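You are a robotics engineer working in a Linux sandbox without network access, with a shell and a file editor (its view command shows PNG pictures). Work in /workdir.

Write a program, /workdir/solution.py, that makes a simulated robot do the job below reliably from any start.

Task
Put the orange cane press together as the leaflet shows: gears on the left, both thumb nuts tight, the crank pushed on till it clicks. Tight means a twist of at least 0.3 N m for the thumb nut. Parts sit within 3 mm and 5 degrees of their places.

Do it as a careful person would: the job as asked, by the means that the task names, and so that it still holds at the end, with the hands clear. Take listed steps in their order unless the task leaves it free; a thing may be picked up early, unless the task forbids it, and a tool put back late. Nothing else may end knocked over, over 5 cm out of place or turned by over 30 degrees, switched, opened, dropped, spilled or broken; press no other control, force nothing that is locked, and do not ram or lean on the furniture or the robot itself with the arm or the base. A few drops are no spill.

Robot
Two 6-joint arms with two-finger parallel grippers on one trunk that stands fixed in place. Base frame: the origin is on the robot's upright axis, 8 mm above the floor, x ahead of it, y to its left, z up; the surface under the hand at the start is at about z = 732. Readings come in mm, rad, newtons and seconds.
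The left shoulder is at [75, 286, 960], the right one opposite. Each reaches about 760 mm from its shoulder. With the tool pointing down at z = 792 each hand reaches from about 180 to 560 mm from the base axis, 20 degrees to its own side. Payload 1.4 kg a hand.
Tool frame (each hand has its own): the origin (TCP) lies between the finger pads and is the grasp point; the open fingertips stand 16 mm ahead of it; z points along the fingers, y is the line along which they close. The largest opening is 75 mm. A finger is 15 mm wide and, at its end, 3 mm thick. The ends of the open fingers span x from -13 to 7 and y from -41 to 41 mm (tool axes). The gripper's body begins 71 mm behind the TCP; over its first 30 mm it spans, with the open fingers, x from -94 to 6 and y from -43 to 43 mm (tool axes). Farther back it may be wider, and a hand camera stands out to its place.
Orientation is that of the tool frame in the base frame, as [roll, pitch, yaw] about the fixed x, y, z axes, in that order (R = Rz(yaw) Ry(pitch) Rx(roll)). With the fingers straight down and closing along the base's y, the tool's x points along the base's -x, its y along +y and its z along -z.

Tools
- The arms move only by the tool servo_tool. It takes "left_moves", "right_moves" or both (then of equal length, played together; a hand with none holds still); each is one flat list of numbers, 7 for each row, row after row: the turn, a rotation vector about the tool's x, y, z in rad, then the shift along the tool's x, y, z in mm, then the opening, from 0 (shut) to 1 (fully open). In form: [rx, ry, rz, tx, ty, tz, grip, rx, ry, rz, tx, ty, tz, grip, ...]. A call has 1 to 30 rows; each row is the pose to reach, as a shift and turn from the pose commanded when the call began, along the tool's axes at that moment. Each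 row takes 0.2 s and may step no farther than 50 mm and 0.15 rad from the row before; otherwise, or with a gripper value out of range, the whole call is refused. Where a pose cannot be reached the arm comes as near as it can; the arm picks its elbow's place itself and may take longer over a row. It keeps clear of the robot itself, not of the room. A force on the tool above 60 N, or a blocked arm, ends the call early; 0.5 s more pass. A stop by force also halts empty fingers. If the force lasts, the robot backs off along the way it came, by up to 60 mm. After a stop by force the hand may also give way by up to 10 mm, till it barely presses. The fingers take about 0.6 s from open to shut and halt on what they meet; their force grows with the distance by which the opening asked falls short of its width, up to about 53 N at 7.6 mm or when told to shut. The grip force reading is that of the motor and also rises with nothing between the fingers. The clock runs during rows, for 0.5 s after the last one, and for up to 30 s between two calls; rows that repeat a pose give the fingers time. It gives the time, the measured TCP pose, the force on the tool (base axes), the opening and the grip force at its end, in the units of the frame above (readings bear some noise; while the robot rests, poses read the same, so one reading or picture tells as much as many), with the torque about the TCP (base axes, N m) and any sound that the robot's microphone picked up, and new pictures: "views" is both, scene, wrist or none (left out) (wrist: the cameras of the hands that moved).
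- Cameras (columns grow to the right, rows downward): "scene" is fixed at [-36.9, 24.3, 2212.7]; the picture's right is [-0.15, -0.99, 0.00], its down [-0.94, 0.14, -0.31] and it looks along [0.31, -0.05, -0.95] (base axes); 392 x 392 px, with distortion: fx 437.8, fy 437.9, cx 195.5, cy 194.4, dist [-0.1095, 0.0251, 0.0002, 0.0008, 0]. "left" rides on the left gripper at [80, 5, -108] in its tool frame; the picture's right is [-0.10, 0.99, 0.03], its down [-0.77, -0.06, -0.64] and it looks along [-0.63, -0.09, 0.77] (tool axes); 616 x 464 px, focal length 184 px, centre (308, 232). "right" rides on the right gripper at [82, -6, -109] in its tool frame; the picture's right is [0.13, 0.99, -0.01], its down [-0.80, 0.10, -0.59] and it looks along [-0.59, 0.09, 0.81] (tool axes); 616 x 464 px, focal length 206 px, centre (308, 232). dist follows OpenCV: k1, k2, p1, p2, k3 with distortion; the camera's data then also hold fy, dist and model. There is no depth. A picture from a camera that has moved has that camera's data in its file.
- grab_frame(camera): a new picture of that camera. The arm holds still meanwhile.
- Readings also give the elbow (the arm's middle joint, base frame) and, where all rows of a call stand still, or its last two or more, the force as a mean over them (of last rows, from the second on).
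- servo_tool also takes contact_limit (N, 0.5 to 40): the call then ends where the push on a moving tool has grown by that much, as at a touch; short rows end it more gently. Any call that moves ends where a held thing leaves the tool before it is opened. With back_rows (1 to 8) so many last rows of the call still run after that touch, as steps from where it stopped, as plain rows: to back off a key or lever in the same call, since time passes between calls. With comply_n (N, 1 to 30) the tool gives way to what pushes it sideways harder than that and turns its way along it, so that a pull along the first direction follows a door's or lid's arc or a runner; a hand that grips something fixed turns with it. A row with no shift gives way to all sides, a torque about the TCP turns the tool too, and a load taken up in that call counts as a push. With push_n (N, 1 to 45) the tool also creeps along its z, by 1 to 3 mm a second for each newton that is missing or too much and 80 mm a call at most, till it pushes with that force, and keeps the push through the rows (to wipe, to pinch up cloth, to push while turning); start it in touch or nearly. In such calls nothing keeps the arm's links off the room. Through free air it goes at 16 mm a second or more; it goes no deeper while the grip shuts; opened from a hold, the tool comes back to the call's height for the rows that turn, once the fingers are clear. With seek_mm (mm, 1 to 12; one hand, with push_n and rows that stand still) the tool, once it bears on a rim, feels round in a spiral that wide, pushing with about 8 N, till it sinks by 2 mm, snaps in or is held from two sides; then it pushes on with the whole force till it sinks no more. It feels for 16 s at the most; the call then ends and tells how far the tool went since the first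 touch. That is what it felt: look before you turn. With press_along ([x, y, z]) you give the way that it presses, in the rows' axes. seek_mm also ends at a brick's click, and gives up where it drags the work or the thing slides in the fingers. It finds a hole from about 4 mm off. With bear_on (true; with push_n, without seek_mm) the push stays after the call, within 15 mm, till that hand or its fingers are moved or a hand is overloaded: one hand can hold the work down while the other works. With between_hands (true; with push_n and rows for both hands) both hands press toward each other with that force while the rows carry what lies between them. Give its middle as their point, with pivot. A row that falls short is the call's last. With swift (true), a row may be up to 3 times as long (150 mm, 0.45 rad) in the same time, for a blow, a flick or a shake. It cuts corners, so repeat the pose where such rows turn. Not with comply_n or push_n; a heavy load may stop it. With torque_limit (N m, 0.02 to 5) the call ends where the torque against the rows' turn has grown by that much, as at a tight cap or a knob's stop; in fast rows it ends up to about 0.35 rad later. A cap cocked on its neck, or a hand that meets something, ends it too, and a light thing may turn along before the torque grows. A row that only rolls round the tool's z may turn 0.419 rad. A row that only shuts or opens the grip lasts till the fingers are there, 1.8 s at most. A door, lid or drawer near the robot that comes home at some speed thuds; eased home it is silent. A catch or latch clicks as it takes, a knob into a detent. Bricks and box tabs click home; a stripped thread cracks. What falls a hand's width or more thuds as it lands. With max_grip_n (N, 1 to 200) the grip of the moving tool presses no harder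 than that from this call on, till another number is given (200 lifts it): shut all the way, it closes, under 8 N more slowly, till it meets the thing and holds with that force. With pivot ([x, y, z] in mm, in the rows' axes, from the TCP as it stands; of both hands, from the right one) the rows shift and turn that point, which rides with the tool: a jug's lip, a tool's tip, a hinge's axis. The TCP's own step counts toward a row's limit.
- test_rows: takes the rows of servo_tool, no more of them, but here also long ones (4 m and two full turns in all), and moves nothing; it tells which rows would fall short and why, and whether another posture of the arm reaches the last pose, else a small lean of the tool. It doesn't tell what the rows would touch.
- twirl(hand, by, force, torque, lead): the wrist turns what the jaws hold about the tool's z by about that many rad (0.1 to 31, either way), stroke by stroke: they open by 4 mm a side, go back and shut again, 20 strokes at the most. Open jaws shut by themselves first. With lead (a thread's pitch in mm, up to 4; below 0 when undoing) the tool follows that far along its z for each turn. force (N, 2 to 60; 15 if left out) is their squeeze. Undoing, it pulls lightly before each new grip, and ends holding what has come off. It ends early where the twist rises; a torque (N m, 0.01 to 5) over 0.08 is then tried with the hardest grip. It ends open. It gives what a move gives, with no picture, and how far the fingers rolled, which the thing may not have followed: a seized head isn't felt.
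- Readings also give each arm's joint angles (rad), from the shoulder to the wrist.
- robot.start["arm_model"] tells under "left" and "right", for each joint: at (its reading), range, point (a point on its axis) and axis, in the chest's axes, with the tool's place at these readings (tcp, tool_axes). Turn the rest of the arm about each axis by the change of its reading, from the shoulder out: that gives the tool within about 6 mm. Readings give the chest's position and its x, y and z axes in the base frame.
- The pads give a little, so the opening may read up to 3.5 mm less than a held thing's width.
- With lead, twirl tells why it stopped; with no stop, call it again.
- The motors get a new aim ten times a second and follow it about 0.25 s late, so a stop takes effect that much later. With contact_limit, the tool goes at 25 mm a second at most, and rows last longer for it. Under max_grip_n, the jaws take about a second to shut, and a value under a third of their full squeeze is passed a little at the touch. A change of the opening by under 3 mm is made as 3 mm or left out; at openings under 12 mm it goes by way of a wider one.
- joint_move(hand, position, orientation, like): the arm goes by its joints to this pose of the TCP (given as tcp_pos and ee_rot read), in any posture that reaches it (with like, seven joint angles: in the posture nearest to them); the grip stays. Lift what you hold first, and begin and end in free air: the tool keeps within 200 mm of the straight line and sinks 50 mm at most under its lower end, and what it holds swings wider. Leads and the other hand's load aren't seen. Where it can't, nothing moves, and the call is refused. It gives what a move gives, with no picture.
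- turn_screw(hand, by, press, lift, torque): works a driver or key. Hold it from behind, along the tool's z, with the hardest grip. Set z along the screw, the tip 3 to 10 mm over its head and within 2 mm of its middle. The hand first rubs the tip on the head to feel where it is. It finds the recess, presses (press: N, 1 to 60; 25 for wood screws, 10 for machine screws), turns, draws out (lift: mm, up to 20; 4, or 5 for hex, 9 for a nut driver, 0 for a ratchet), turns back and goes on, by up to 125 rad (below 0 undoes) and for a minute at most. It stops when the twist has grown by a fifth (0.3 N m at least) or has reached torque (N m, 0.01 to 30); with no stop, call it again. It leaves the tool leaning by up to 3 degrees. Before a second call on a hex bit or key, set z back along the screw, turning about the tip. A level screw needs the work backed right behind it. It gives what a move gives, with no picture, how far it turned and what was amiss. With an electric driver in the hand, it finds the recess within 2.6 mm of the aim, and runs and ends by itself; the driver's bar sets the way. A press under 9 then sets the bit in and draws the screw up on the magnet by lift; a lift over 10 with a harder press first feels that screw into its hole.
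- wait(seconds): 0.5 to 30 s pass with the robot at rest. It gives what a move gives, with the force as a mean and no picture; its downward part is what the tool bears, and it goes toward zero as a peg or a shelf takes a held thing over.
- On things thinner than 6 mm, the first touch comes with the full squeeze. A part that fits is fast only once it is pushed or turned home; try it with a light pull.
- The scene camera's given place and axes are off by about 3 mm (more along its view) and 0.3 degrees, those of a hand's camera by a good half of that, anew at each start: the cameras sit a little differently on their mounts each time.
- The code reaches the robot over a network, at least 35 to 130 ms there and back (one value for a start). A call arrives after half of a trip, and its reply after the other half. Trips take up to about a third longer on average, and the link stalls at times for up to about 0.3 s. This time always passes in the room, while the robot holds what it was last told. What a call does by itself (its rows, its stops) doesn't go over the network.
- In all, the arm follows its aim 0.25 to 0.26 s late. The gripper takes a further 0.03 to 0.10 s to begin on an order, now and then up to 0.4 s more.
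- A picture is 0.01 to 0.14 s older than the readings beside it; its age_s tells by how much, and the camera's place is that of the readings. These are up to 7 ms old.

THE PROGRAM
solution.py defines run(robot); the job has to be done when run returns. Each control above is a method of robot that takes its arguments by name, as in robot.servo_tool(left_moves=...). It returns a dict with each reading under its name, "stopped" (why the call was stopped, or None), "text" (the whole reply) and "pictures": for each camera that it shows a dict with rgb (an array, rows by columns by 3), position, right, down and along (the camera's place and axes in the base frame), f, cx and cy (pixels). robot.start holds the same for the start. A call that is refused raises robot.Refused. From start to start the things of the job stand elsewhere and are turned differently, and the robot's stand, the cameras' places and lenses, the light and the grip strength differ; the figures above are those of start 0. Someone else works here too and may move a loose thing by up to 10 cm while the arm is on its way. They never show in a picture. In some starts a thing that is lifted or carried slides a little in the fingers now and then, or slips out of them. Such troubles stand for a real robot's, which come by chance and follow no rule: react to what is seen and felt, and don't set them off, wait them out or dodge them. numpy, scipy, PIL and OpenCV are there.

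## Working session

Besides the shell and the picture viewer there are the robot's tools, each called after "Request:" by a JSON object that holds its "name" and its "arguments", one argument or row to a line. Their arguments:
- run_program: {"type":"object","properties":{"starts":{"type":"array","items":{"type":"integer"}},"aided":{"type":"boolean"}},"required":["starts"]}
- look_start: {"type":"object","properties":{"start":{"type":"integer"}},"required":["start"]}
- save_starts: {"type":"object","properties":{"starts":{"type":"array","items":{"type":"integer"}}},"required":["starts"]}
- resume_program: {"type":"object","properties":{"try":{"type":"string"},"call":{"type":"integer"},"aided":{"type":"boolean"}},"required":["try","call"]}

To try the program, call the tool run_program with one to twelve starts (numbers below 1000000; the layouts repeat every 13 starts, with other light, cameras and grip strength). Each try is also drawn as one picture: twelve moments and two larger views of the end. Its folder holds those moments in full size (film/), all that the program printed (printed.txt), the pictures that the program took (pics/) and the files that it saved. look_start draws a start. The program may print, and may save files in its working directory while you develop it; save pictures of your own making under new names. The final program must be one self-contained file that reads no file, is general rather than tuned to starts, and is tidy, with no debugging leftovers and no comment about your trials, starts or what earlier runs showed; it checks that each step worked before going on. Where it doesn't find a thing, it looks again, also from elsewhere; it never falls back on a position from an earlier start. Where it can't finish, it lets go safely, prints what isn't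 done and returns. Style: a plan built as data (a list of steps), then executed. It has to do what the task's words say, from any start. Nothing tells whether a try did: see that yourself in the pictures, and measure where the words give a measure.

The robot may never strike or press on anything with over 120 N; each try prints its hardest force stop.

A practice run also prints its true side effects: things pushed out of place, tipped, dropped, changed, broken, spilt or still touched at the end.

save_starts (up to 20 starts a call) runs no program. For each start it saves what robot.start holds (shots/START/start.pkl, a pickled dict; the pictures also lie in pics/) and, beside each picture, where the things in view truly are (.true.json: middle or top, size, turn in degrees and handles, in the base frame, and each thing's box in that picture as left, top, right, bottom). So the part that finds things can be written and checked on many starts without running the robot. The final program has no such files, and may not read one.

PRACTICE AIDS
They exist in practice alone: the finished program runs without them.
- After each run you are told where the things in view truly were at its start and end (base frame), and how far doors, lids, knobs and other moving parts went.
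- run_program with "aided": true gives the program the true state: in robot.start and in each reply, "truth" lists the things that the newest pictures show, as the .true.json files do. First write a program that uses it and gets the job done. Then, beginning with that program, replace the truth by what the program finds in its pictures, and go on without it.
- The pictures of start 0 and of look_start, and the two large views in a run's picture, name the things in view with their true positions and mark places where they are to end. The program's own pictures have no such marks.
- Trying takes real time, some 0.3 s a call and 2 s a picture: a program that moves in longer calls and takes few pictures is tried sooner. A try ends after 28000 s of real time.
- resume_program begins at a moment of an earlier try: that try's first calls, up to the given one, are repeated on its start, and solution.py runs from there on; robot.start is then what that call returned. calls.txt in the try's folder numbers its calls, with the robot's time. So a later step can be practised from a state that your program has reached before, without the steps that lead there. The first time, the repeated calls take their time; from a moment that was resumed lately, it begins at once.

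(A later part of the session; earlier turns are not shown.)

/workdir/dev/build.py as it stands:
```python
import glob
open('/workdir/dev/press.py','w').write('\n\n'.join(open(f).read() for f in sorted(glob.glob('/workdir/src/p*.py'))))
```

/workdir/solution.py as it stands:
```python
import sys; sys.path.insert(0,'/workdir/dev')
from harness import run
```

Request:
{"name": "run_program", "arguments": {
  "starts": [401,402,403,404,405,406,407,408,409,410,411,412],
  "aided": true
}}

```text
start 401: the program ran to its end; ended at 49 s after 27 calls; force stops 0; side effects: none; picture: runs/063_start401/film.png
truly, at the start (base frame, mm): juice pan middle [393.0, 209.0, 756.0], turned 131.0 degrees; brass bearing middle [387.0, -149.0, 755.0], turned 133.0 degrees; brass bearing middle [341.0, -75.0, 755.0], turned -46.0 degrees; white bearing middle [311.0, 384.0, 768.0], turned -151.0 degrees; white bearing middle [496.0, 243.0, 768.0], turned -91.0 degrees; black bearing middle [324.0, 108.0, 761.0], turned 124.0 degrees; black bearing middle [327.0, 320.0, 761.0], turned -104.0 degrees; green gear roller middle [525.0, -228.0, 777.0], turned -89.0 degrees; blue gear roller middle [601.0, -201.0, 777.0], turned -142.0 degrees; top plate middle [648.0, 114.0, 759.0], turned -113.0 degrees; thumb nut middle [605.0, 341.0, 753.0], turned 28.0 degrees; thumb nut middle [316.0, -24.0, 753.0], turned -99.0 degrees; press crank middle [376.0, -234.0, 756.0], turned 173.0 degrees; roller rest middle [561.0, -211.0, 753.0], turned -55.0 degrees; press leaflet middle [843.0, -285.0, 877.0], turned -81.0 degrees
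truly, at the end (base frame, mm): juice pan middle [393.0, 209.0, 756.0], turned 131.0 degrees; brass bearing middle [387.0, -149.0, 755.0], turned 133.0 degrees; brass bearing middle [341.0, -75.0, 755.0], turned -46.0 degrees; white bearing middle [311.0, 384.0, 768.0], turned -151.0 degrees; white bearing middle [496.0, 243.0, 768.0], turned -91.0 degrees; black bearing middle [324.0, 108.0, 761.0], turned 124.0 degrees; black bearing middle [327.0, 320.0, 761.0], turned -104.0 degrees; green gear roller middle [525.0, -228.0, 777.0], turned -89.0 degrees; blue gear roller middle [601.0, -201.0, 777.0], turned -142.0 degrees; top plate middle [648.0, 114.0, 759.0], turned -113.0 degrees; thumb nut middle [605.0, 341.0, 753.0], turned 28.0 degrees; thumb nut middle [316.0, -24.0, 753.0], turned -99.0 degrees; press crank middle [376.0, -234.0, 756.0], turned 173.0 degrees

start 402: the program ran to its end; ended at 50 s after 28 calls; force stops 0; side effects: none; picture: runs/063_start402/film.png
truly, at the start (base frame, mm): juice pan middle [290.0, -346.0, 743.0], turned 78.0 degrees; brass bearing middle [306.0, -183.0, 742.0], turned 15.0 degrees; brass bearing middle [491.0, 55.0, 742.0], turned 93.0 degrees; white bearing middle [314.0, 219.0, 754.0], turned -26.0 degrees; white bearing middle [540.0, -80.0, 754.0], turned 25.0 degrees; black bearing middle [448.0, 204.0, 748.0], turned 130.0 degrees; black bearing middle [393.0, 249.0, 748.0], turned 15.0 degrees; green gear roller middle [530.0, -293.0, 764.0], turned -93.0 degrees; blue gear roller middle [600.0, -310.0, 764.0], turned -97.0 degrees; top plate middle [709.0, -6.0, 746.0], turned 166.0 degrees; thumb nut middle [320.0, -47.0, 739.0], turned -32.0 degrees; thumb nut middle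 [534.0, 302.0, 739.0], turned 135.0 degrees; press crank middle [351.0, 99.0, 743.0], turned -165.0 degrees; roller rest middle [565.0, -301.0, 739.0], turned -93.0 degrees
truly, at the end (base frame, mm): juice pan middle [290.0, -346.0, 743.0], turned 78.0 degrees; brass bearing middle [306.0, -183.0, 742.0], turned 15.0 degrees; brass bearing middle [491.0, 55.0, 742.0], turned 93.0 degrees; white bearing middle [314.0, 219.0, 754.0], turned -26.0 degrees; white bearing middle [540.0, -80.0, 754.0], turned 25.0 degrees; black bearing middle [448.0, 204.0, 748.0], turned 130.0 degrees; black bearing middle [393.0, 249.0, 748.0], turned 15.0 degrees; green gear roller middle [530.0, -293.0, 764.0], turned -93.0 degrees; blue gear roller middle [600.0, -310.0, 764.0], turned -97.0 degrees; top plate middle [709.0, -6.0, 746.0], turned 166.0 degrees; thumb nut middle [320.0, -47.0, 739.0], turned -32.0 degrees; thumb nut middle [534.0, 302.0, 739.0], turned 135.0 degrees; press crank middle [351.0, 99.0, 743.0], turned -165.0 degrees

start 403: the program ran to its end; ended at 52 s after 28 calls; force stops 0; side effects: none; picture: runs/063_start403/film.png
truly, at the start (base frame, mm): juice pan middle [320.0, -429.0, 743.0], turned 139.0 degrees; brass bearing middle [380.0, 180.0, 742.0], turned 132.0 degrees; brass bearing middle [427.0, 296.0, 742.0], turned -20.0 degrees; white bearing middle [366.0, 323.0, 754.0], turned -145.0 degrees; white bearing middle [362.0, -39.0, 754.0], turned 85.0 degrees; black bearing middle [561.0, 227.0, 748.0], turned 171.0 degrees; black bearing middle [480.0, -15.0, 748.0], turned 160.0 degrees; green gear roller middle [488.0, -415.0, 764.0], turned -178.0 degrees; blue gear roller middle [561.0, -435.0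, 764.0], turned 180.0 degrees; top plate middle [637.0, -24.0, 746.0], turned 148.0 degrees; thumb nut middle [347.0, -132.0, 740.0], turned -89.0 degrees; thumb nut middle [291.0, -102.0, 740.0], turned 36.0 degrees; press crank middle [333.0, 48.0, 743.0], turned 126.0 degrees
truly, at the end (base frame, mm): juice pan middle [320.0, -429.0, 743.0], turned 139.0 degrees; brass bearing middle [380.0, 180.0, 742.0], turned 132.0 degrees; brass bearing middle [427.0, 296.0, 742.0], turned -20.0 degrees; white bearing middle [366.0, 323.0, 754.0], turned -145.0 degrees; white bearing middle [362.0, -39.0, 754.0], turned 85.0 degrees; black bearing middle [561.0, 227.0, 748.0], turned 171.0 degrees; black bearing middle [480.0, -15.0, 748.0], turned 160.0 degrees; green gear roller middle [488.0, -415.0, 764.0], turned -178.0 degrees; blue gear roller middle [561.0, -435.0, 764.0], turned 180.0 degrees; top plate middle [637.0, -24.0, 746.0], turned 148.0 degrees; thumb nut middle [347.0, -132.0, 740.0], turned -89.0 degrees; thumb nut middle [291.0, -102.0, 740.0], turned 36.0 degrees; press crank middle [333.0, 48.0, 743.0], turned 126.0 degrees

start 404: the program ran to its end; ended at 48 s after 27 calls; force stops 0; side effects: none; picture: runs/063_start404/film.png
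truly, at the start (base frame, mm): juice pan middle [687.0, -39.0, 761.0], turned 59.0 degrees; brass bearing middle [438.0, -263.0, 760.0], turned 131.0 degrees; brass bearing middle [354.0, -107.0, 760.0], turned 117.0 degrees; white bearing middle [315.0, -192.0, 772.0], turned -103.0 degrees; white bearing middle [444.0, 3.0, 772.0], turned 156.0 degrees; black bearing middle [418.0, 110.0, 766.0], turned 58.0 degrees; black bearing middle [520.0, 134.0, 766.0], turned 23.0 degrees; green gear roller middle [510.0, -335.0, 783.0], turned -98.0 degrees; blue gear roller middle [585.0, -341.0, 783.0], turned -116.0 degrees; top plate middle [377.0, -363.0, 764.0], turned -143.0 degrees; thumb nut middle [426.0, 183.0, 758.0], turned 3.0 degrees; thumb nut middle [585.0, 121.0, 758.0], turned 59.0 degrees; press crank middle [326.0, 65.0, 761.0], turned 160.0 degrees; roller rest middle [547.0, -338.0, 759.0], turned -84.0 degrees; press leaflet middle [838.0, -381.0, 882.0], turned -70.0 degrees
truly, at the end (base frame, mm): juice pan middle [687.0, -39.0, 761.0], turned 59.0 degrees; brass bearing middle [438.0, -263.0, 760.0], turned 131.0 degrees; brass bearing middle [354.0, -107.0, 760.0], turned 117.0 degrees; white bearing middle [315.0, -192.0, 772.0], turned -103.0 degrees; white bearing middle [444.0, 3.0, 772.0], turned 156.0 degrees; black bearing middle [418.0, 110.0, 766.0], turned 58.0 degrees; black bearing middle [520.0, 134.0, 766.0], turned 23.0 degrees; green gear roller middle [510.0, -335.0, 783.0], turned -98.0 degrees; blue gear roller middle [585.0, -341.0, 783.0], turned -116.0 degrees; top plate middle [377.0, -363.0, 764.0], turned -143.0 degrees; thumb nut middle [426.0, 183.0, 758.0], turned 3.0 degrees; thumb nut middle [585.0, 121.0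, 758.0], turned 59.0 degrees; press crank middle [326.0, 65.0, 761.0], turned 160.0 degrees

start 405: the program ran to its end; ended at 51 s after 28 calls; force stops 0; side effects: none; picture: runs/063_start405/film.png
truly, at the start (base frame, mm): juice pan middle [382.0, -407.0, 744.0], turned -108.0 degrees; brass bearing middle [415.0, -296.0, 743.0], turned 163.0 degrees; brass bearing middle [495.0, 137.0, 743.0], turned 4.0 degrees; white bearing middle [373.0, 272.0, 756.0], turned -101.0 degrees; white bearing middle [528.0, 73.0, 756.0], turned -174.0 degrees; black bearing middle [348.0, -70.0, 749.0], turned -141.0 degrees; black bearing middle [564.0, 244.0, 749.0], turned 117.0 degrees; green gear roller middle [534.0, -355.0, 765.0], turned -161.0 degrees; blue gear roller middle [605.0, -374.0, 765.0], turned -160.0 degrees; top plate middle [672.0, -68.0, 747.0], turned 17.0 degrees; thumb nut middle [403.0, -140.0, 741.0], turned 49.0 degrees; thumb nut middle [392.0, 197.0, 741.0], turned -55.0 degrees; press crank middle [383.0, 66.0, 744.0], turned 33.0 degrees; roller rest middle [569.0, -364.0, 740.0], turned -95.0 degrees
truly, at the end (base frame, mm): juice pan middle [382.0, -407.0, 744.0], turned -108.0 degrees; brass bearing middle [415.0, -296.0, 743.0], turned 163.0 degrees; brass bearing middle [495.0, 137.0, 743.0], turned 4.0 degrees; white bearing middle [373.0, 272.0, 756.0], turned -101.0 degrees; white bearing middle [528.0, 73.0, 756.0], turned -174.0 degrees; black bearing middle [348.0, -70.0, 749.0], turned -141.0 degrees; black bearing middle [564.0, 244.0, 749.0], turned 117.0 degrees; green gear roller middle [534.0, -355.0, 765.0], turned -161.0 degrees; blue gear roller middle [605.0, -374.0, 765.0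], turned -160.0 degrees; top plate middle [672.0, -68.0, 747.0], turned 17.0 degrees; thumb nut middle [403.0, -140.0, 741.0], turned 49.0 degrees; thumb nut middle [392.0, 197.0, 741.0], turned -55.0 degrees; press crank middle [383.0, 66.0, 744.0], turned 33.0 degrees

start 406: the program ran to its end; ended at 51 s after 28 calls; force stops 0; side effects: none; picture: runs/063_start406/film.png
truly, at the start (base frame, mm): juice pan middle [394.0, -353.0, 749.0], turned -89.0 degrees; brass bearing middle [683.0, 176.0, 748.0], turned 147.0 degrees; brass bearing middle [315.0, 195.0, 748.0], turned -114.0 degrees; white bearing middle [499.0, 360.0, 760.0], turned 79.0 degrees; white bearing middle [393.0, 287.0, 760.0], turned -175.0 degrees; black bearing middle [621.0, 315.0, 754.0], turned -108.0 degrees; black bearing middle [400.0, 215.0, 754.0], turned -39.0 degrees; green gear roller middle [542.0, -333.0, 770.0], turned -68.0 degrees; blue gear roller middle [596.0, -289.0, 770.0], turned -52.0 degrees; top plate middle [524.0, 78.0, 752.0], turned -25.0 degrees; thumb nut middle [342.0, -91.0, 745.0], turned 83.0 degrees; thumb nut middle [384.0, -185.0, 745.0], turned 97.0 degrees; press crank middle [331.0, 56.0, 749.0], turned 37.0 degrees; roller rest middle [569.0, -311.0, 745.0], turned -39.0 degrees; press leaflet middle [840.0, -264.0, 870.0], turned -89.0 degrees
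truly, at the end (base frame, mm): juice pan middle [394.0, -353.0, 749.0], turned -89.0 degrees; brass bearing middle [683.0, 176.0, 748.0], turned 147.0 degrees; brass bearing middle [315.0, 195.0, 748.0], turned -114.0 degrees; white bearing middle [499.0, 360.0, 760.0], turned 79.0 degrees; white bearing middle [393.0, 287.0, 760.0], turned -175.0 degrees; black bearing middle [621.0, 315.0, 754.0], turned -108.0 degrees; black bearing middle [400.0, 215.0, 754.0], turned -39.0 degrees; green gear roller middle [542.0, -333.0, 770.0], turned -68.0 degrees; blue gear roller middle [596.0, -289.0, 770.0], turned -52.0 degrees; top plate middle [524.0, 78.0, 752.0], turned -25.0 degrees; thumb nut middle [342.0, -91.0, 745.0], turned 83.0 degrees; thumb nut middle [384.0, -185.0, 745.0], turned 97.0 degrees; press crank middle [331.0, 56.0, 749.0], turned 37.0 degrees

start 407: the program ran to its end; ended at 51 s after 27 calls; force stops 0; side effects: none; picture: runs/063_start407/film.png
truly, at the start (base frame, mm): juice pan middle [250.0, 247.0, 751.0], turned -103.0 degrees; brass bearing middle [562.0, 362.0, 750.0], turned -164.0 degrees; brass bearing middle [245.0, -30.0, 750.0], turned 150.0 degrees; white bearing middle [459.0, 44.0, 762.0], turned -64.0 degrees; white bearing middle [475.0, 311.0, 762.0], turned 11.0 degrees; black bearing middle [370.0, 389.0, 756.0], turned -112.0 degrees; black bearing middle [437.0, 242.0, 756.0], turned -43.0 degrees; green gear roller middle [361.0, -184.0, 771.0], turned -90.0 degrees; blue gear roller middle [432.0, -172.0, 771.0], turned -104.0 degrees; top plate middle [588.0, 159.0, 754.0], turned -86.0 degrees; thumb nut middle [233.0, 161.0, 748.0], turned -133.0 degrees; thumb nut middle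 [215.0, 37.0, 748.0], turned -88.0 degrees; press crank middle [226.0, -142.0, 751.0], turned -178.0 degrees; roller rest middle [396.0, -178.0, 749.0], turned -70.0 degrees; press leaflet middle [684.0, -200.0, 873.0], turned -85.0 degrees
truly, at the end (base frame, mm): juice pan middle [250.0, 247.0, 751.0], turned -103.0 degrees; brass bearing middle [562.0, 362.0, 750.0], turned -164.0 degrees; brass bearing middle [245.0, -30.0, 750.0], turned 150.0 degrees; white bearing middle [459.0, 44.0, 762.0], turned -64.0 degrees; white bearing middle [475.0, 311.0, 762.0], turned 11.0 degrees; black bearing middle [370.0, 389.0, 756.0], turned -112.0 degrees; black bearing middle [437.0, 242.0, 756.0], turned -43.0 degrees; green gear roller middle [361.0, -184.0, 771.0], turned -90.0 degrees; blue gear roller middle [432.0, -172.0, 771.0], turned -104.0 degrees; top plate middle [588.0, 159.0, 754.0], turned -86.0 degrees; thumb nut middle [233.0, 161.0, 748.0], turned -133.0 degrees; thumb nut middle [215.0, 37.0, 748.0], turned -88.0 degrees; press crank middle [226.0, -142.0, 751.0], turned -178.0 degrees

start 408: the program ran to its end; ended at 48 s after 27 calls; force stops 0; side effects: none; picture: runs/063_start408/film.png
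truly, at the start (base frame, mm): juice pan middle [380.0, 173.0, 756.0], turned 179.0 degrees; brass bearing middle [378.0, 307.0, 755.0], turned -67.0 degrees; brass bearing middle [283.0, 176.0, 755.0], turned 161.0 degrees; white bearing middle [367.0, 365.0, 768.0], turned 174.0 degrees; white bearing middle [711.0, 255.0, 768.0], turned -74.0 degrees; black bearing middle [478.0, 282.0, 761.0], turned 88.0 degrees; black bearing middle [297.0, 262.0, 761.0], turned 5.0 degrees; green gear roller middle [558.0, -261.0, 779.0], turned -43.0 degrees; blue gear roller middle [619.0, -219.0, 779.0], turned -48.0 degrees; top plate middle [636.0, 133.0, 759.0], turned 65.0 degrees; thumb nut middle [353.0, 18.0, 753.0], turned 94.0 degrees; thumb nut middle [315.0, -142.0, 753.0], turned -105.0 degrees; press crank middle [370.0, -266.0, 756.0], turned 170.0 degrees; roller rest middle [588.0, -240.0, 753.0], turned -44.0 degrees; press leaflet middle [831.0, -233.0, 876.0], turned -79.0 degrees
truly, at the end (base frame, mm): juice pan middle [380.0, 173.0, 756.0], turned 179.0 degrees; brass bearing middle [378.0, 307.0, 755.0], turned -67.0 degrees; brass bearing middle [283.0, 176.0, 755.0], turned 161.0 degrees; white bearing middle [367.0, 365.0, 768.0], turned 174.0 degrees; white bearing middle [711.0, 255.0, 768.0], turned -74.0 degrees; black bearing middle [478.0, 282.0, 761.0], turned 88.0 degrees; black bearing middle [297.0, 262.0, 761.0], turned 5.0 degrees; green gear roller middle [558.0, -261.0, 779.0], turned -43.0 degrees; blue gear roller middle [619.0, -219.0, 779.0], turned -48.0 degrees; top plate middle [636.0, 133.0, 759.0], turned 65.0 degrees; thumb nut middle [353.0, 18.0, 753.0], turned 94.0 degrees; thumb nut middle [315.0, -142.0,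 753.0], turned -105.0 degrees; press crank middle [370.0, -266.0, 756.0], turned 170.0 degrees

start 409: the program ran to its end; ended at 48 s after 27 calls; force stops 0; side effects: none; picture: runs/063_start409/film.png
truly, at the start (base frame, mm): juice pan middle [328.0, -7.0, 761.0], turned 1.0 degrees; brass bearing middle [438.0, -123.0, 760.0], turned 162.0 degrees; brass bearing middle [215.0, 49.0, 760.0], turned 63.0 degrees; white bearing middle [459.0, 190.0, 773.0], turned -150.0 degrees; white bearing middle [535.0, 99.0, 773.0], turned -27.0 degrees; black bearing middle [483.0, -219.0, 766.0], turned 139.0 degrees; black bearing middle [386.0, 227.0, 766.0], turned -26.0 degrees; green gear roller middle [672.0, -203.0, 784.0], turned -48.0 degrees; blue gear roller middle [733.0, -167.0, 784.0], turned -50.0 degrees; top plate middle [607.0, 241.0, 764.0], turned 101.0 degrees; thumb nut middle [237.0, 156.0, 758.0], turned -132.0 degrees; thumb nut middle [345.0, 326.0, 758.0], turned 88.0 degrees; press crank middle [579.0, -331.0, 761.0], turned -119.0 degrees; roller rest middle [702.0, -185.0, 758.0], turned -49.0 degrees
truly, at the end (base frame, mm): juice pan middle [328.0, -7.0, 761.0], turned 1.0 degrees; brass bearing middle [438.0, -123.0, 760.0], turned 162.0 degrees; brass bearing middle [215.0, 49.0, 760.0], turned 63.0 degrees; white bearing middle [459.0, 190.0, 773.0], turned -150.0 degrees; white bearing middle [535.0, 99.0, 773.0], turned -27.0 degrees; black bearing middle [483.0, -219.0, 766.0], turned 139.0 degrees; black bearing middle [386.0, 227.0, 766.0], turned -26.0 degrees; green gear roller middle [672.0, -203.0, 784.0], turned -48.0 degrees; blue gear roller middle [733.0, -167.0, 784.0], turned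 -50.0 degrees; top plate middle [607.0, 241.0, 764.0], turned 101.0 degrees; thumb nut middle [237.0, 156.0, 758.0], turned -132.0 degrees; thumb nut middle [345.0, 326.0, 758.0], turned 88.0 degrees; press crank middle [579.0, -331.0, 761.0], turned -119.0 degrees

start 410: the program ran to its end; ended at 50 s after 28 calls; force stops 0; side effects: none; picture: runs/063_start410/film.png
truly, at the start (base frame, mm): juice pan middle [386.0, 97.0, 745.0], turned -14.0 degrees; brass bearing middle [310.0, -176.0, 745.0], turned 24.0 degrees; brass bearing middle [455.0, 50.0, 745.0], turned 164.0 degrees; white bearing middle [281.0, 274.0, 756.0], turned -137.0 degrees; white bearing middle [309.0, -282.0, 756.0], turned 104.0 degrees; black bearing middle [521.0, 228.0, 750.0], turned 9.0 degrees; black bearing middle [375.0, 289.0, 750.0], turned -45.0 degrees; green gear roller middle [457.0, -378.0, 768.0], turned 23.0 degrees; blue gear roller middle [523.0, -362.0, 768.0], turned 24.0 degrees; top plate middle [558.0, -79.0, 748.0], turned -85.0 degrees; thumb nut middle [358.0, -18.0, 742.0], turned 153.0 degrees; thumb nut middle [272.0, -123.0, 742.0], turned -135.0 degrees; press crank middle [320.0, -399.0, 745.0], turned 171.0 degrees; roller rest middle [490.0, -370.0, 744.0], turned -65.0 degrees
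truly, at the end (base frame, mm): juice pan middle [386.0, 97.0, 745.0], turned -14.0 degrees; brass bearing middle [310.0, -176.0, 745.0], turned 24.0 degrees; brass bearing middle [455.0, 50.0, 745.0], turned 164.0 degrees; white bearing middle [281.0, 274.0, 756.0], turned -137.0 degrees; white bearing middle [309.0, -282.0, 756.0], turned 104.0 degrees; black bearing middle [521.0, 228.0, 750.0], turned 9.0 degrees; black bearing middle [375.0, 289.0, 750.0], turned -45.0 degrees; green gear roller middle [457.0, -378.0, 768.0], turned 23.0 degrees; blue gear roller middle [523.0, -362.0, 768.0], turned 24.0 degrees; top plate middle [558.0, -79.0, 748.0], turned -85.0 degrees; thumb nut middle [358.0, -18.0, 742.0], turned 153.0 degrees; thumb nut middle [272.0, -123.0, 742.0], turned -135.0 degrees; press crank middle [320.0, -399.0, 745.0], turned 171.0 degrees

start 411: the program ran to its end; ended at 50 s after 27 calls; force stops 0; side effects: none; picture: runs/063_start411/film.png
truly, at the start (base frame, mm): juice pan middle [278.0, 196.0, 745.0], turned -96.0 degrees; brass bearing middle [316.0, 488.0, 744.0], turned -47.0 degrees; brass bearing middle [462.0, 275.0, 744.0], turned -85.0 degrees; white bearing middle [387.0, 391.0, 756.0], turned -156.0 degrees; white bearing middle [427.0, 116.0, 756.0], turned -81.0 degrees; black bearing middle [315.0, 40.0, 750.0], turned 46.0 degrees; black bearing middle [481.0, 147.0, 750.0], turned -150.0 degrees; green gear roller middle [474.0, -254.0, 766.0], turned -71.0 degrees; blue gear roller middle [546.0, -240.0, 766.0], turned -68.0 degrees; top plate middle [647.0, 164.0, 748.0], turned -32.0 degrees; thumb nut middle [245.0, 92.0, 742.0], turned -104.0 degrees; thumb nut middle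 [302.0, -65.0, 742.0], turned -159.0 degrees; press crank middle [281.0, -199.0, 745.0], turned 175.0 degrees; roller rest middle [510.0, -247.0, 742.0], turned -68.0 degrees; press leaflet middle [749.0, -223.0, 866.0], turned -98.0 degrees
truly, at the end (base frame, mm): juice pan middle [278.0, 196.0, 745.0], turned -96.0 degrees; brass bearing middle [316.0, 488.0, 744.0], turned -47.0 degrees; brass bearing middle [462.0, 275.0, 744.0], turned -85.0 degrees; white bearing middle [387.0, 391.0, 756.0], turned -156.0 degrees; white bearing middle [427.0, 116.0, 756.0], turned -81.0 degrees; black bearing middle [315.0, 40.0, 750.0], turned 46.0 degrees; black bearing middle [481.0, 147.0, 750.0], turned -150.0 degrees; green gear roller middle [474.0, -254.0, 766.0], turned -71.0 degrees; blue gear roller middle [546.0, -240.0, 766.0], turned -68.0 degrees; top plate middle [647.0, 164.0, 748.0], turned -32.0 degrees; thumb nut middle [245.0, 92.0, 742.0], turned -104.0 degrees; thumb nut middle [302.0, -65.0, 742.0], turned -159.0 degrees; press crank middle [281.0, -199.0, 745.0], turned 175.0 degrees

start 412: the program ran to its end; ended at 52 s after 28 calls; force stops 0; side effects: none; picture: runs/063_start412/film.png
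truly, at the start (base frame, mm): juice pan middle [426.0, 135.0, 742.0], turned -93.0 degrees; brass bearing middle [416.0, -86.0, 741.0], turned 40.0 degrees; brass bearing middle [420.0, -186.0, 741.0], turned 77.0 degrees; white bearing middle [347.0, 337.0, 753.0], turned -119.0 degrees; white bearing middle [565.0, 142.0, 753.0], turned -179.0 degrees; black bearing middle [405.0, 265.0, 747.0], turned -167.0 degrees; black bearing middle [346.0, 240.0, 747.0], turned 87.0 degrees; green gear roller middle [524.0, -278.0, 763.0], turned -87.0 degrees; blue gear roller middle [599.0, -283.0, 763.0], turned -84.0 degrees; top plate middle [676.0, 46.0, 745.0], turned 104.0 degrees; thumb nut middle [385.0, -12.0, 739.0], turned 175.0 degrees; thumb nut middle [437.0, 410.0, 739.0], turned -91.0 degrees; press crank middle [392.0, -310.0, 742.0], turned 172.0 degrees; roller rest middle [562.0, -280.0, 739.0], turned -84.0 degrees; press leaflet middle [779.0, -452.0, 863.0], turned -90.0 degrees
truly, at the end (base frame, mm): juice pan middle [426.0, 135.0, 742.0], turned -93.0 degrees; brass bearing middle [416.0, -86.0, 741.0], turned 40.0 degrees; brass bearing middle [420.0, -186.0, 741.0], turned 77.0 degrees; white bearing middle [347.0, 337.0, 753.0], turned -119.0 degrees; white bearing middle [565.0, 142.0, 753.0], turned -179.0 degrees; black bearing middle [405.0, 265.0, 747.0], turned -167.0 degrees; black bearing middle [346.0, 240.0, 747.0], turned 87.0 degrees; green gear roller middle [524.0, -278.0, 763.0], turned -87.0 degrees; blue gear roller middle [599.0, -283.0, 763.0], turned -84.0 degrees; top plate middle [676.0, 46.0, 745.0], turned 104.0 degrees; thumb nut middle [385.0, -12.0, 739.0], turned 175.0 degrees; thumb nut middle [437.0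, 410.0, 739.0], turned -91.0 degrees; press crank middle [392.0, -310.0, 742.0], turned 172.0 degrees
```

```bash
cd /workdir; ls dev/solution_0* ; cd dev; timeout 550 python3 svall.py 063
```

```text
dev/solution_046.py
dev/solution_056.py
dev/solution_061.py
dev/solution_063.py
063_start402  16   min blue gear roller 0.63
063_start401  16   min white bearing 0.61
063_start403  16   min white bearing 0.53
063_start404  16   min green gear roller 0.60
063_start405  16   min white bearing 0.56
063_start406  16   min white bearing 0.54
063_start407  16   min brass bearing 0.60
063_start408  16   min blue gear roller 0.62
063_start409  16   min blue gear roller 0.56
063_start410  16   min white bearing 0.57
063_start411  16   min white bearing 0.47
063_start412  16   min white bearing 0.63
```

```bash
cd /workdir; python3 dev/build.py; cp dev/press.py solution.py; cmp solution.py dev/solution_063.py && echo same; wc solution.py; python3 -c "import ast;ast.parse(open('solution.py').read())"; grep -n "open(\|import " solution.py | head -20; ls runs | tail -5
```

```text
same
  2416  14856 123370 solution.py
8:import contextlib
9:import functools
10:import itertools
11:import math
12:import re
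13:from dataclasses import dataclass
15:import cv2
16:import numpy as np
17:from scipy.sparse.csgraph import dijkstra
18:from scipy.spatial import ConvexHull
19:from scipy.spatial.transform import Rotation
063_start408
063_start409
063_start410
063_start411
063_start412
```

Request:
{"name": "run_program", "arguments": {
  "starts": [500,501,502,503,504,505,506]
}}

```text
start 500: the program ran to its end; ended at 2376 s after 1153 calls; force stops 0; side effects: none; picture: runs/064_start500/film.png
truly, at the start (base frame, mm): juice pan middle [328.0, -7.0, 761.0], turned 1.0 degrees; brass bearing middle [438.0, -123.0, 760.0], turned 162.0 degrees; brass bearing middle [215.0, 49.0, 760.0], turned 63.0 degrees; white bearing middle [459.0, 190.0, 773.0], turned -150.0 degrees; white bearing middle [535.0, 99.0, 773.0], turned -27.0 degrees; black bearing middle [483.0, -219.0, 766.0], turned 139.0 degrees; black bearing middle [386.0, 227.0, 766.0], turned -26.0 degrees; green gear roller middle [672.0, -203.0, 784.0], turned -48.0 degrees; blue gear roller middle [733.0, -167.0, 784.0], turned -50.0 degrees; top plate middle [607.0, 241.0, 764.0], turned 101.0 degrees; thumb nut middle [237.0, 156.0, 758.0], turned -132.0 degrees; thumb nut middle [345.0, 326.0, 758.0], turned 88.0 degrees; press crank middle [579.0, -331.0, 761.0], turned -119.0 degrees; roller rest middle [702.0, -185.0, 758.0], turned -49.0 degrees
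truly, at the end (base frame, mm): juice pan middle [510.0, -39.0, 774.0], turned -48.0 degrees; brass bearing middle [472.0, 7.0, 807.0], turned 132.0 degrees; brass bearing middle [553.0, -81.0, 807.0], turned 132.0 degrees; white bearing middle [552.0, -81.0, 843.0], turned 132.0 degrees; white bearing middle [472.0, 7.0, 843.0], turned -48.0 degrees; black bearing middle [472.0, 7.0, 884.0], turned 133.0 degrees; black bearing middle [552.0, -81.0, 884.0], turned -47.0 degrees; green gear roller middle [508.0, -31.0, 818.0], turned -138.0 degrees; blue gear roller middle [515.0, -41.0, 866.0], turned 43.0 degrees; top plate middle [513.0, -37.0, 918.0], turned 132.0 degrees; thumb nut middle [450.0, -13.0, 919.0], turned 2.0 degrees; thumb nut middle [574.0, -61.0, 919.0], turned 95.0 degrees; press crank middle [598.0, -131.0, 827.0], turned -138.0 degrees
juice pan: the right arm stopped short: stopped in row 13 (right hand): the held thing left the tool; the commanded pose is now the measured one
juice pan: the juice pan did not sit right
right brass bearing: the right arm stopped short: stopped in row 9 (right hand): the held thing left the tool; the commanded pose is now the measured one
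left white bearing: the white bearing is not where it was
The press is put together.

start 501: the program ran to its end; ended at 1619 s after 815 calls; force stops 0; side effects: none; picture: runs/064_start501/film.png
truly, at the start (base frame, mm): juice pan middle [386.0, 97.0, 745.0], turned -14.0 degrees; brass bearing middle [310.0, -176.0, 745.0], turned 24.0 degrees; brass bearing middle [455.0, 50.0, 745.0], turned 164.0 degrees; white bearing middle [281.0, 274.0, 756.0], turned -137.0 degrees; white bearing middle [309.0, -282.0, 756.0], turned 104.0 degrees; black bearing middle [521.0, 228.0, 750.0], turned 9.0 degrees; black bearing middle [375.0, 289.0, 750.0], turned -45.0 degrees; green gear roller middle [457.0, -378.0, 768.0], turned 23.0 degrees; blue gear roller middle [523.0, -362.0, 768.0], turned 24.0 degrees; top plate middle [558.0, -79.0, 748.0], turned -85.0 degrees; thumb nut middle [358.0, -17.0, 742.0], turned 153.0 degrees; thumb nut middle [272.0, -123.0, 742.0], turned -135.0 degrees; press crank middle [320.0, -398.0, 745.0], turned 171.0 degrees; roller rest middle [490.0, -370.0, 744.0], turned -65.0 degrees
truly, at the end (base frame, mm): juice pan middle [404.0, -168.0, 757.0], turned -94.0 degrees; brass bearing middle [406.0, -113.0, 787.0], turned -94.0 degrees; brass bearing middle [398.0, -221.0, 787.0], turned 86.0 degrees; white bearing middle [399.0, -221.0, 819.0], turned 86.0 degrees; white bearing middle [406.0, -113.0, 819.0], turned 86.0 degrees; black bearing middle [406.0, -113.0, 857.0], turned 86.0 degrees; green gear roller middle [403.0, -160.0, 797.0], turned 176.0 degrees; blue gear roller middle [402.0, -173.0, 841.0], turned -4.0 degrees; top plate middle [403.0, -166.0, 887.0], turned -94.0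 degrees; thumb nut middle [425.0, -223.0, 889.0], turned 139.0 degrees; thumb nut middle [379.0, -111.0, 889.0], turned 141.0 degrees; press crank middle [393.0, -283.0, 805.0], turned 176.0 degrees
right white bearing: the white bearing is not where it was
The press is put together.

start 502: the program ran to its end; ended at 1548 s after 770 calls; force stops 0; side effects: none; picture: runs/064_start502/film.png
truly, at the start (base frame, mm): juice pan middle [278.0, 196.0, 745.0], turned -96.0 degrees; brass bearing middle [316.0, 488.0, 744.0], turned -47.0 degrees; brass bearing middle [462.0, 275.0, 744.0], turned -85.0 degrees; white bearing middle [387.0, 391.0, 756.0], turned -156.0 degrees; white bearing middle [427.0, 116.0, 756.0], turned -81.0 degrees; black bearing middle [315.0, 40.0, 750.0], turned 46.0 degrees; black bearing middle [481.0, 147.0, 750.0], turned -150.0 degrees; green gear roller middle [474.0, -254.0, 766.0], turned -71.0 degrees; blue gear roller middle [546.0, -240.0, 766.0], turned -68.0 degrees; top plate middle [647.0, 164.0, 748.0], turned -32.0 degrees; thumb nut middle [245.0, 92.0, 742.0], turned -104.0 degrees; thumb nut middle [302.0, -65.0, 742.0], turned -159.0 degrees; press crank middle [281.0, -199.0, 745.0], turned 175.0 degrees; roller rest middle [510.0, -247.0, 742.0], turned -68.0 degrees; press leaflet middle [749.0, -223.0, 866.0], turned -98.0 degrees
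truly, at the end (base frame, mm): juice pan middle [422.0, -9.0, 757.0], turned 89.0 degrees; brass bearing middle [420.0, -67.0, 789.0], turned -90.0 degrees; white bearing middle [420.0, -67.0, 822.0], turned -91.0 degrees; white bearing middle [421.0, 47.0, 822.0], turned -90.0 degrees; black bearing middle [421.0, 47.0, 861.0], turned -91.0 degrees; green gear roller middle [420.0, -1.0, 799.0], turned 180.0 degrees; blue gear roller middle [420.0, -16.0, 845.0], turned -1.0 degrees; top plate middle [421.0, -9.0, 894.0], turned -91.0 degrees; thumb nut middle [448.0, -67.0, 895.0], turned 167.0 degrees; thumb nut middle [392.0, 47.0, 895.0], turned -56.0 degrees; press crank middle [420.0, -132.0, 807.0], turned 0.0 degrees
The press is put together.

start 503: the program ran to its end; ended at 1949 s after 1012 calls; force stops 0; side effects: none; picture: runs/064_start503/film.png
truly, at the start (base frame, mm): juice pan middle [426.0, 136.0, 742.0], turned -93.0 degrees; brass bearing middle [416.0, -86.0, 741.0], turned 40.0 degrees; brass bearing middle [420.0, -186.0, 741.0], turned 77.0 degrees; white bearing middle [347.0, 337.0, 753.0], turned -119.0 degrees; white bearing middle [565.0, 143.0, 753.0], turned -179.0 degrees; black bearing middle [405.0, 265.0, 747.0], turned -167.0 degrees; black bearing middle [346.0, 240.0, 747.0], turned 87.0 degrees; green gear roller middle [525.0, -278.0, 763.0], turned -87.0 degrees; blue gear roller middle [599.0, -283.0, 763.0], turned -84.0 degrees; top plate middle [676.0, 46.0, 745.0], turned 104.0 degrees; thumb nut middle [385.0, -12.0, 739.0], turned 175.0 degrees; thumb nut middle [437.0, 410.0, 739.0], turned -91.0 degrees; press crank middle [392.0, -310.0, 742.0], turned 172.0 degrees
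truly, at the end (base frame, mm): juice pan middle [514.0, -74.0, 754.0], turned -86.0 degrees; brass bearing middle [512.0, -16.0, 786.0], turned 94.0 degrees; brass bearing middle [520.0, -129.0, 786.0], turned 94.0 degrees; white bearing middle [520.0, -130.0, 820.0], turned -86.0 degrees; white bearing middle [512.0, -16.0, 820.0], turned -86.0 degrees; black bearing middle [512.0, -16.0, 859.0], turned -86.0 degrees; black bearing middle [520.0, -130.0, 859.0], turned 94.0 degrees; green gear roller middle [515.0, -65.0, 797.0], turned -176.0 degrees; blue gear roller middle [516.0, -79.0, 842.0], turned 4.0 degrees; top plate middle [517.0, -74.0, 891.0], turned 94.0 degrees; thumb nut middle [483.0, -18.0, 893.0], turned -59.0 degrees; thumb nut middle [548.0, -128.0, 893.0], turned 76.0 degrees; press crank middle [524.0, -196.0, 805.0], turned 176.0 degrees
juice pan: the juice pan did not sit right
left thumb nut: the nut did not go down tight
The press is put together.

start 504: the program ran to its end; ended at 1795 s after 945 calls; force stops 0; side effects: none; picture: runs/064_start504/film.png
truly, at the start (base frame, mm): juice pan middle [362.0, 50.0, 760.0], turned -130.0 degrees; brass bearing middle [346.0, -97.0, 759.0], turned -71.0 degrees; brass bearing middle [450.0, -324.0, 759.0], turned -16.0 degrees; white bearing middle [479.0, 38.0, 771.0], turned -81.0 degrees; white bearing middle [529.0, 335.0, 771.0], turned 131.0 degrees; black bearing middle [331.0, 247.0, 765.0], turned 82.0 degrees; black bearing middle [428.0, 323.0, 765.0], turned 17.0 degrees; green gear roller middle [561.0, -361.0, 783.0], turned -111.0 degrees; blue gear roller middle [627.0, -389.0, 783.0], turned -102.0 degrees; top plate middle [421.0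, -423.0, 763.0], turned 15.0 degrees; thumb nut middle [571.0, 39.0, 757.0], turned -25.0 degrees; thumb nut middle [381.0, 170.0, 757.0], turned -74.0 degrees; press crank middle [651.0, 202.0, 760.0], turned 1.0 degrees; roller rest middle [594.0, -375.0, 759.0], turned -101.0 degrees; press leaflet middle [789.0, -262.0, 882.0], turned -85.0 degrees
truly, at the end (base frame, mm): juice pan middle [502.0, -141.0, 772.0], turned 95.0 degrees; brass bearing middle [495.0, -85.0, 803.0], turned -84.0 degrees; brass bearing middle [507.0, -195.0, 803.0], turned -84.0 degrees; white bearing middle [495.0, -85.0, 835.0], turned -84.0 degrees; white bearing middle [507.0, -195.0, 835.0], turned 96.0 degrees; black bearing middle [495.0, -85.0, 874.0], turned 96.0 degrees; black bearing middle [507.0, -195.0, 874.0], turned -84.0 degrees; green gear roller middle [500.0, -134.0, 813.0], turned 7.0 degrees; blue gear roller middle [501.0, -145.0, 857.0], turned 6.0 degrees; top plate middle [501.0, -141.0, 905.0], turned 96.0 degrees; thumb nut middle [467.0, -89.0, 906.0], turned 34.0 degrees; thumb nut middle [534.0, -192.0, 906.0], turned -61.0 degrees; press crank middle [513.0, -258.0, 821.0], turned -174.0 degrees
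juice pan: the juice pan is not where it was
right black bearing: the left arm stopped short: stopped in row 5 (left hand): the held thing left the tool; the commanded pose is now the measured one
The press is put together.

start 505: the program ran to its end; ended at 1729 s after 864 calls; force stops 0; side effects: none; picture: runs/064_start505/film.png
truly, at the start (base frame, mm): juice pan middle [393.0, 209.0, 756.0], turned 131.0 degrees; brass bearing middle [387.0, -149.0, 755.0], turned 133.0 degrees; brass bearing middle [341.0, -75.0, 755.0], turned -46.0 degrees; white bearing middle [311.0, 384.0, 768.0], turned -151.0 degrees; white bearing middle [496.0, 243.0, 768.0], turned -91.0 degrees; black bearing middle [324.0, 108.0, 761.0], turned 124.0 degrees; black bearing middle [327.0, 320.0, 761.0], turned -104.0 degrees; green gear roller middle [525.0, -228.0, 777.0], turned -89.0 degrees; blue gear roller middle [601.0, -201.0, 777.0], turned -142.0 degrees; top plate middle [648.0, 114.0, 759.0], turned -113.0 degrees; thumb nut middle [605.0, 341.0, 753.0], turned 28.0 degrees; thumb nut middle [316.0, -24.0, 753.0], turned -99.0 degrees; press crank middle [376.0, -234.0, 756.0], turned 173.0 degrees; roller rest middle [561.0, -211.0, 753.0], turned -55.0 degrees; press leaflet middle [843.0, -285.0, 877.0], turned -81.0 degrees
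truly, at the end (base frame, mm): juice pan middle [474.0, -22.0, 769.0], turned 96.0 degrees; brass bearing middle [466.0, 39.0, 802.0], turned -83.0 degrees; white bearing middle [479.0, -80.0, 837.0], turned -83.0 degrees; white bearing middle [466.0, 38.0, 837.0], turned -84.0 degrees; black bearing middle [466.0, 38.0, 878.0], turned 96.0 degrees; black bearing middle [479.0, -80.0, 878.0], turned 96.0 degrees; green gear roller middle [472.0, -14.0, 813.0], turned -173.0 degrees; blue gear roller middle [473.0, -28.0, 861.0], turned 7.0 degrees; top plate middle [473.0, -20.0, 912.0], turned -83.0 degrees; thumb nut middle [509.0, -76.0, 914.0], turned -50.0 degrees; thumb nut middle [436.0, 35.0, 914.0], turned -130.0 degrees; press crank middle [487.0, -150.0, 822.0], turned -178.0 degrees
right black bearing: the fingers missed the black bearing
right black bearing: the black bearing is not where it was
left thumb nut: the left arm stopped short: stopped in row 20 (left hand): the held thing left the tool; the commanded pose is now the measured one
right thumb nut: the left arm stopped short: stopped in row 15 (left hand): the held thing left the tool; the commanded pose is now the measured one
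The press is put together.

start 506: the program ran to its end; ended at 1550 s after 744 calls; force stops 0; side effects: none; picture: runs/064_start506/film.png
truly, at the start (base frame, mm): juice pan middle [290.0, -346.0, 743.0], turned 78.0 degrees; brass bearing middle [306.0, -183.0, 742.0], turned 15.0 degrees; brass bearing middle [491.0, 55.0, 742.0], turned 93.0 degrees; white bearing middle [314.0, 219.0, 754.0], turned -26.0 degrees; white bearing middle [540.0, -80.0, 754.0], turned 25.0 degrees; black bearing middle [448.0, 204.0, 748.0], turned 130.0 degrees; black bearing middle [393.0, 249.0, 748.0], turned 15.0 degrees; green gear roller middle [530.0, -293.0, 764.0], turned -93.0 degrees; blue gear roller middle [600.0, -310.0, 764.0], turned -97.0 degrees; top plate middle [709.0, -6.0, 746.0], turned 166.0 degrees; thumb nut middle [320.0, -47.0, 739.0], turned -32.0 degrees; thumb nut middle [534.0, 302.0, 739.0], turned 135.0 degrees; press crank middle [351.0, 99.0, 743.0], turned -165.0 degrees
truly, at the end (base frame, mm): juice pan middle [439.0, -100.0, 755.0], turned -93.0 degrees; brass bearing middle [441.0, -40.0, 789.0], turned -93.0 degrees; brass bearing middle [435.0, -160.0, 789.0], turned 87.0 degrees; white bearing middle [435.0, -160.0, 824.0], turned -93.0 degrees; white bearing middle [441.0, -40.0, 824.0], turned 87.0 degrees; black bearing middle [441.0, -40.0, 865.0], turned 87.0 degrees; green gear roller middle [438.0, -91.0, 800.0], turned 177.0 degrees; blue gear roller middle [439.0, -105.0, 847.0], turned -3.0 degrees; top plate middle [437.0, -101.0, 899.0], turned 87.0 degrees; thumb nut middle [411.0, -39.0, 900.0], turned 36.0 degrees; thumb nut middle [464.0, -161.0, 900.0], turned -69.0 degrees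; press crank middle [433.0, -227.0, 808.0], turned -3.0 degrees
left brass bearing: the brass bearing is not where it was
blue gear roller: the blue gear roller did not go in
The press is put together.
```

View /workdir/runs/064_start500/film.png

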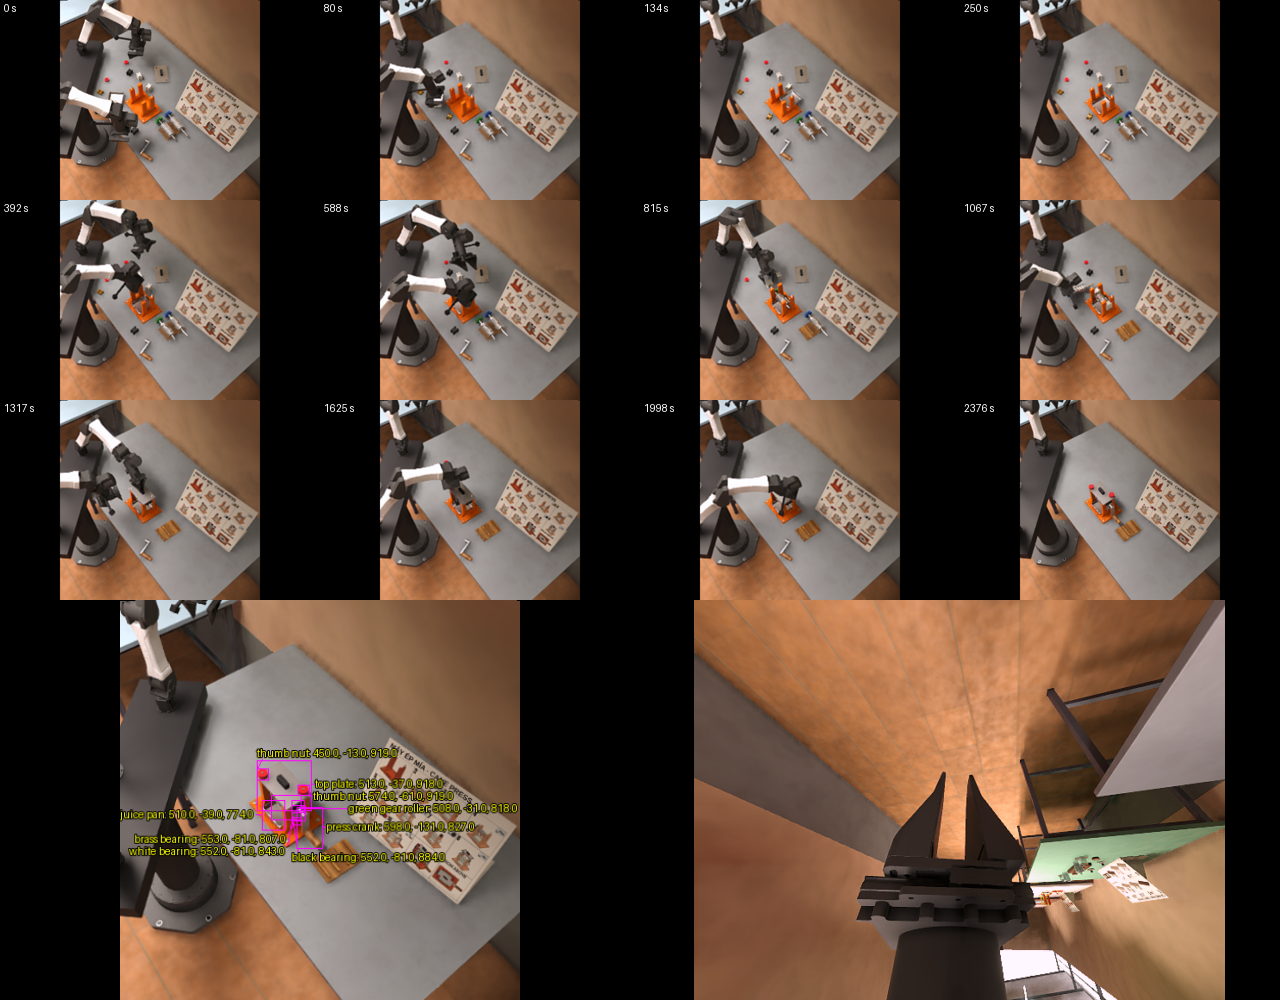

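```bash
cd /workdir; ls runs/064_start500; cat dev/pans2.py | head -40; for s in 500 501 502 503 504 505 506; do echo == $s; grep -c . runs/064_start$s/calls.txt; grep -i "click\|twirl" runs/064_start$s/calls.txt | cut -c1-200 | tail -8; done
```

```text
calls.txt
film
film.png
pics
printed.txt
solution.py
"pan inspections against the truth; the frame's place comes from a whole run of the same start"
from dv import *
import re
def truths(d):
    L,A=pickle.load(open(d+'/L.pkl','rb')); last={}; T={}
    for l in L:
        g={}
        for x in l[3].get('truth') or (): g.setdefault(x['name'],[]).append(x)
        if 'juice pan' in g and l[1]=='grab_frame': T[l[0]]=g['juice pan'][0]
        for k,v in g.items():
            if len(v)>=len(last.get(k,())): last[k]=v
    return last,T
for d in sorted(x for a in sys.argv[1:] for x in glob.glob(f'/workdir/runs/{a}*')):
    _,T=truths(d)
    for e in sorted(glob.glob('/workdir/runs/*_start'+d.split('start')[-1])):
        if not os.path.exists(e+'/L.pkl'): continue
        last,_=truths(e)
        if 'top plate' in last and last['top plate'][0]['centre'][2]>850: break
    B=np.array([x['centre'] for k in last if 'bearing' in k for x in last[k]]); c=B.mean(0); u=np.linalg.svd((B-c)[:,:2])[2][0]; u*=np.sign(u[1]); R=np.array([[u[1],-u[0]],u]); yaw=math.atan2(-u[0],u[1])/DEG
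    c=(c+np.mean([x['centre'] for x in last['thumb nut']],0))/2; tl=[]
    for b in re.split(r'\n\[\d+\] juice pan t=[^\n]*',open(d+'/log.txt').read().split('] left brass')[0]):
        m=re.findall(r'\[(\d+)\] tried (\S+) frame \S+ moved \[([^\]]*)\]',b)
        if not m or 'locate' not in b: tl=re.findall(r'tilt ([\d.]+)/',b); continue
        E=np.array([[float(v) for v in x[2].split()] for x in m]); p=T.get(int(m[0][0]))
        if p: print(d[-3:],m[0][0],*tl[-1:] or ['  - '],(R@(p['centre']-c)[:2]).round(1),round((p['yaw']-yaw+45)%90-45),'T',p['tilt'],'seen',np.median(E,0).round(1),'NG'*('did not get' in b)+'M'*('missed' in b)+'nudge'*('feel' in b)+'ok'*('check_seat' in b)); tl=[]
== 500
1153
== 501
815
== 502
770
== 503
1012
== 504
945
== 505
864
== 506
744
```

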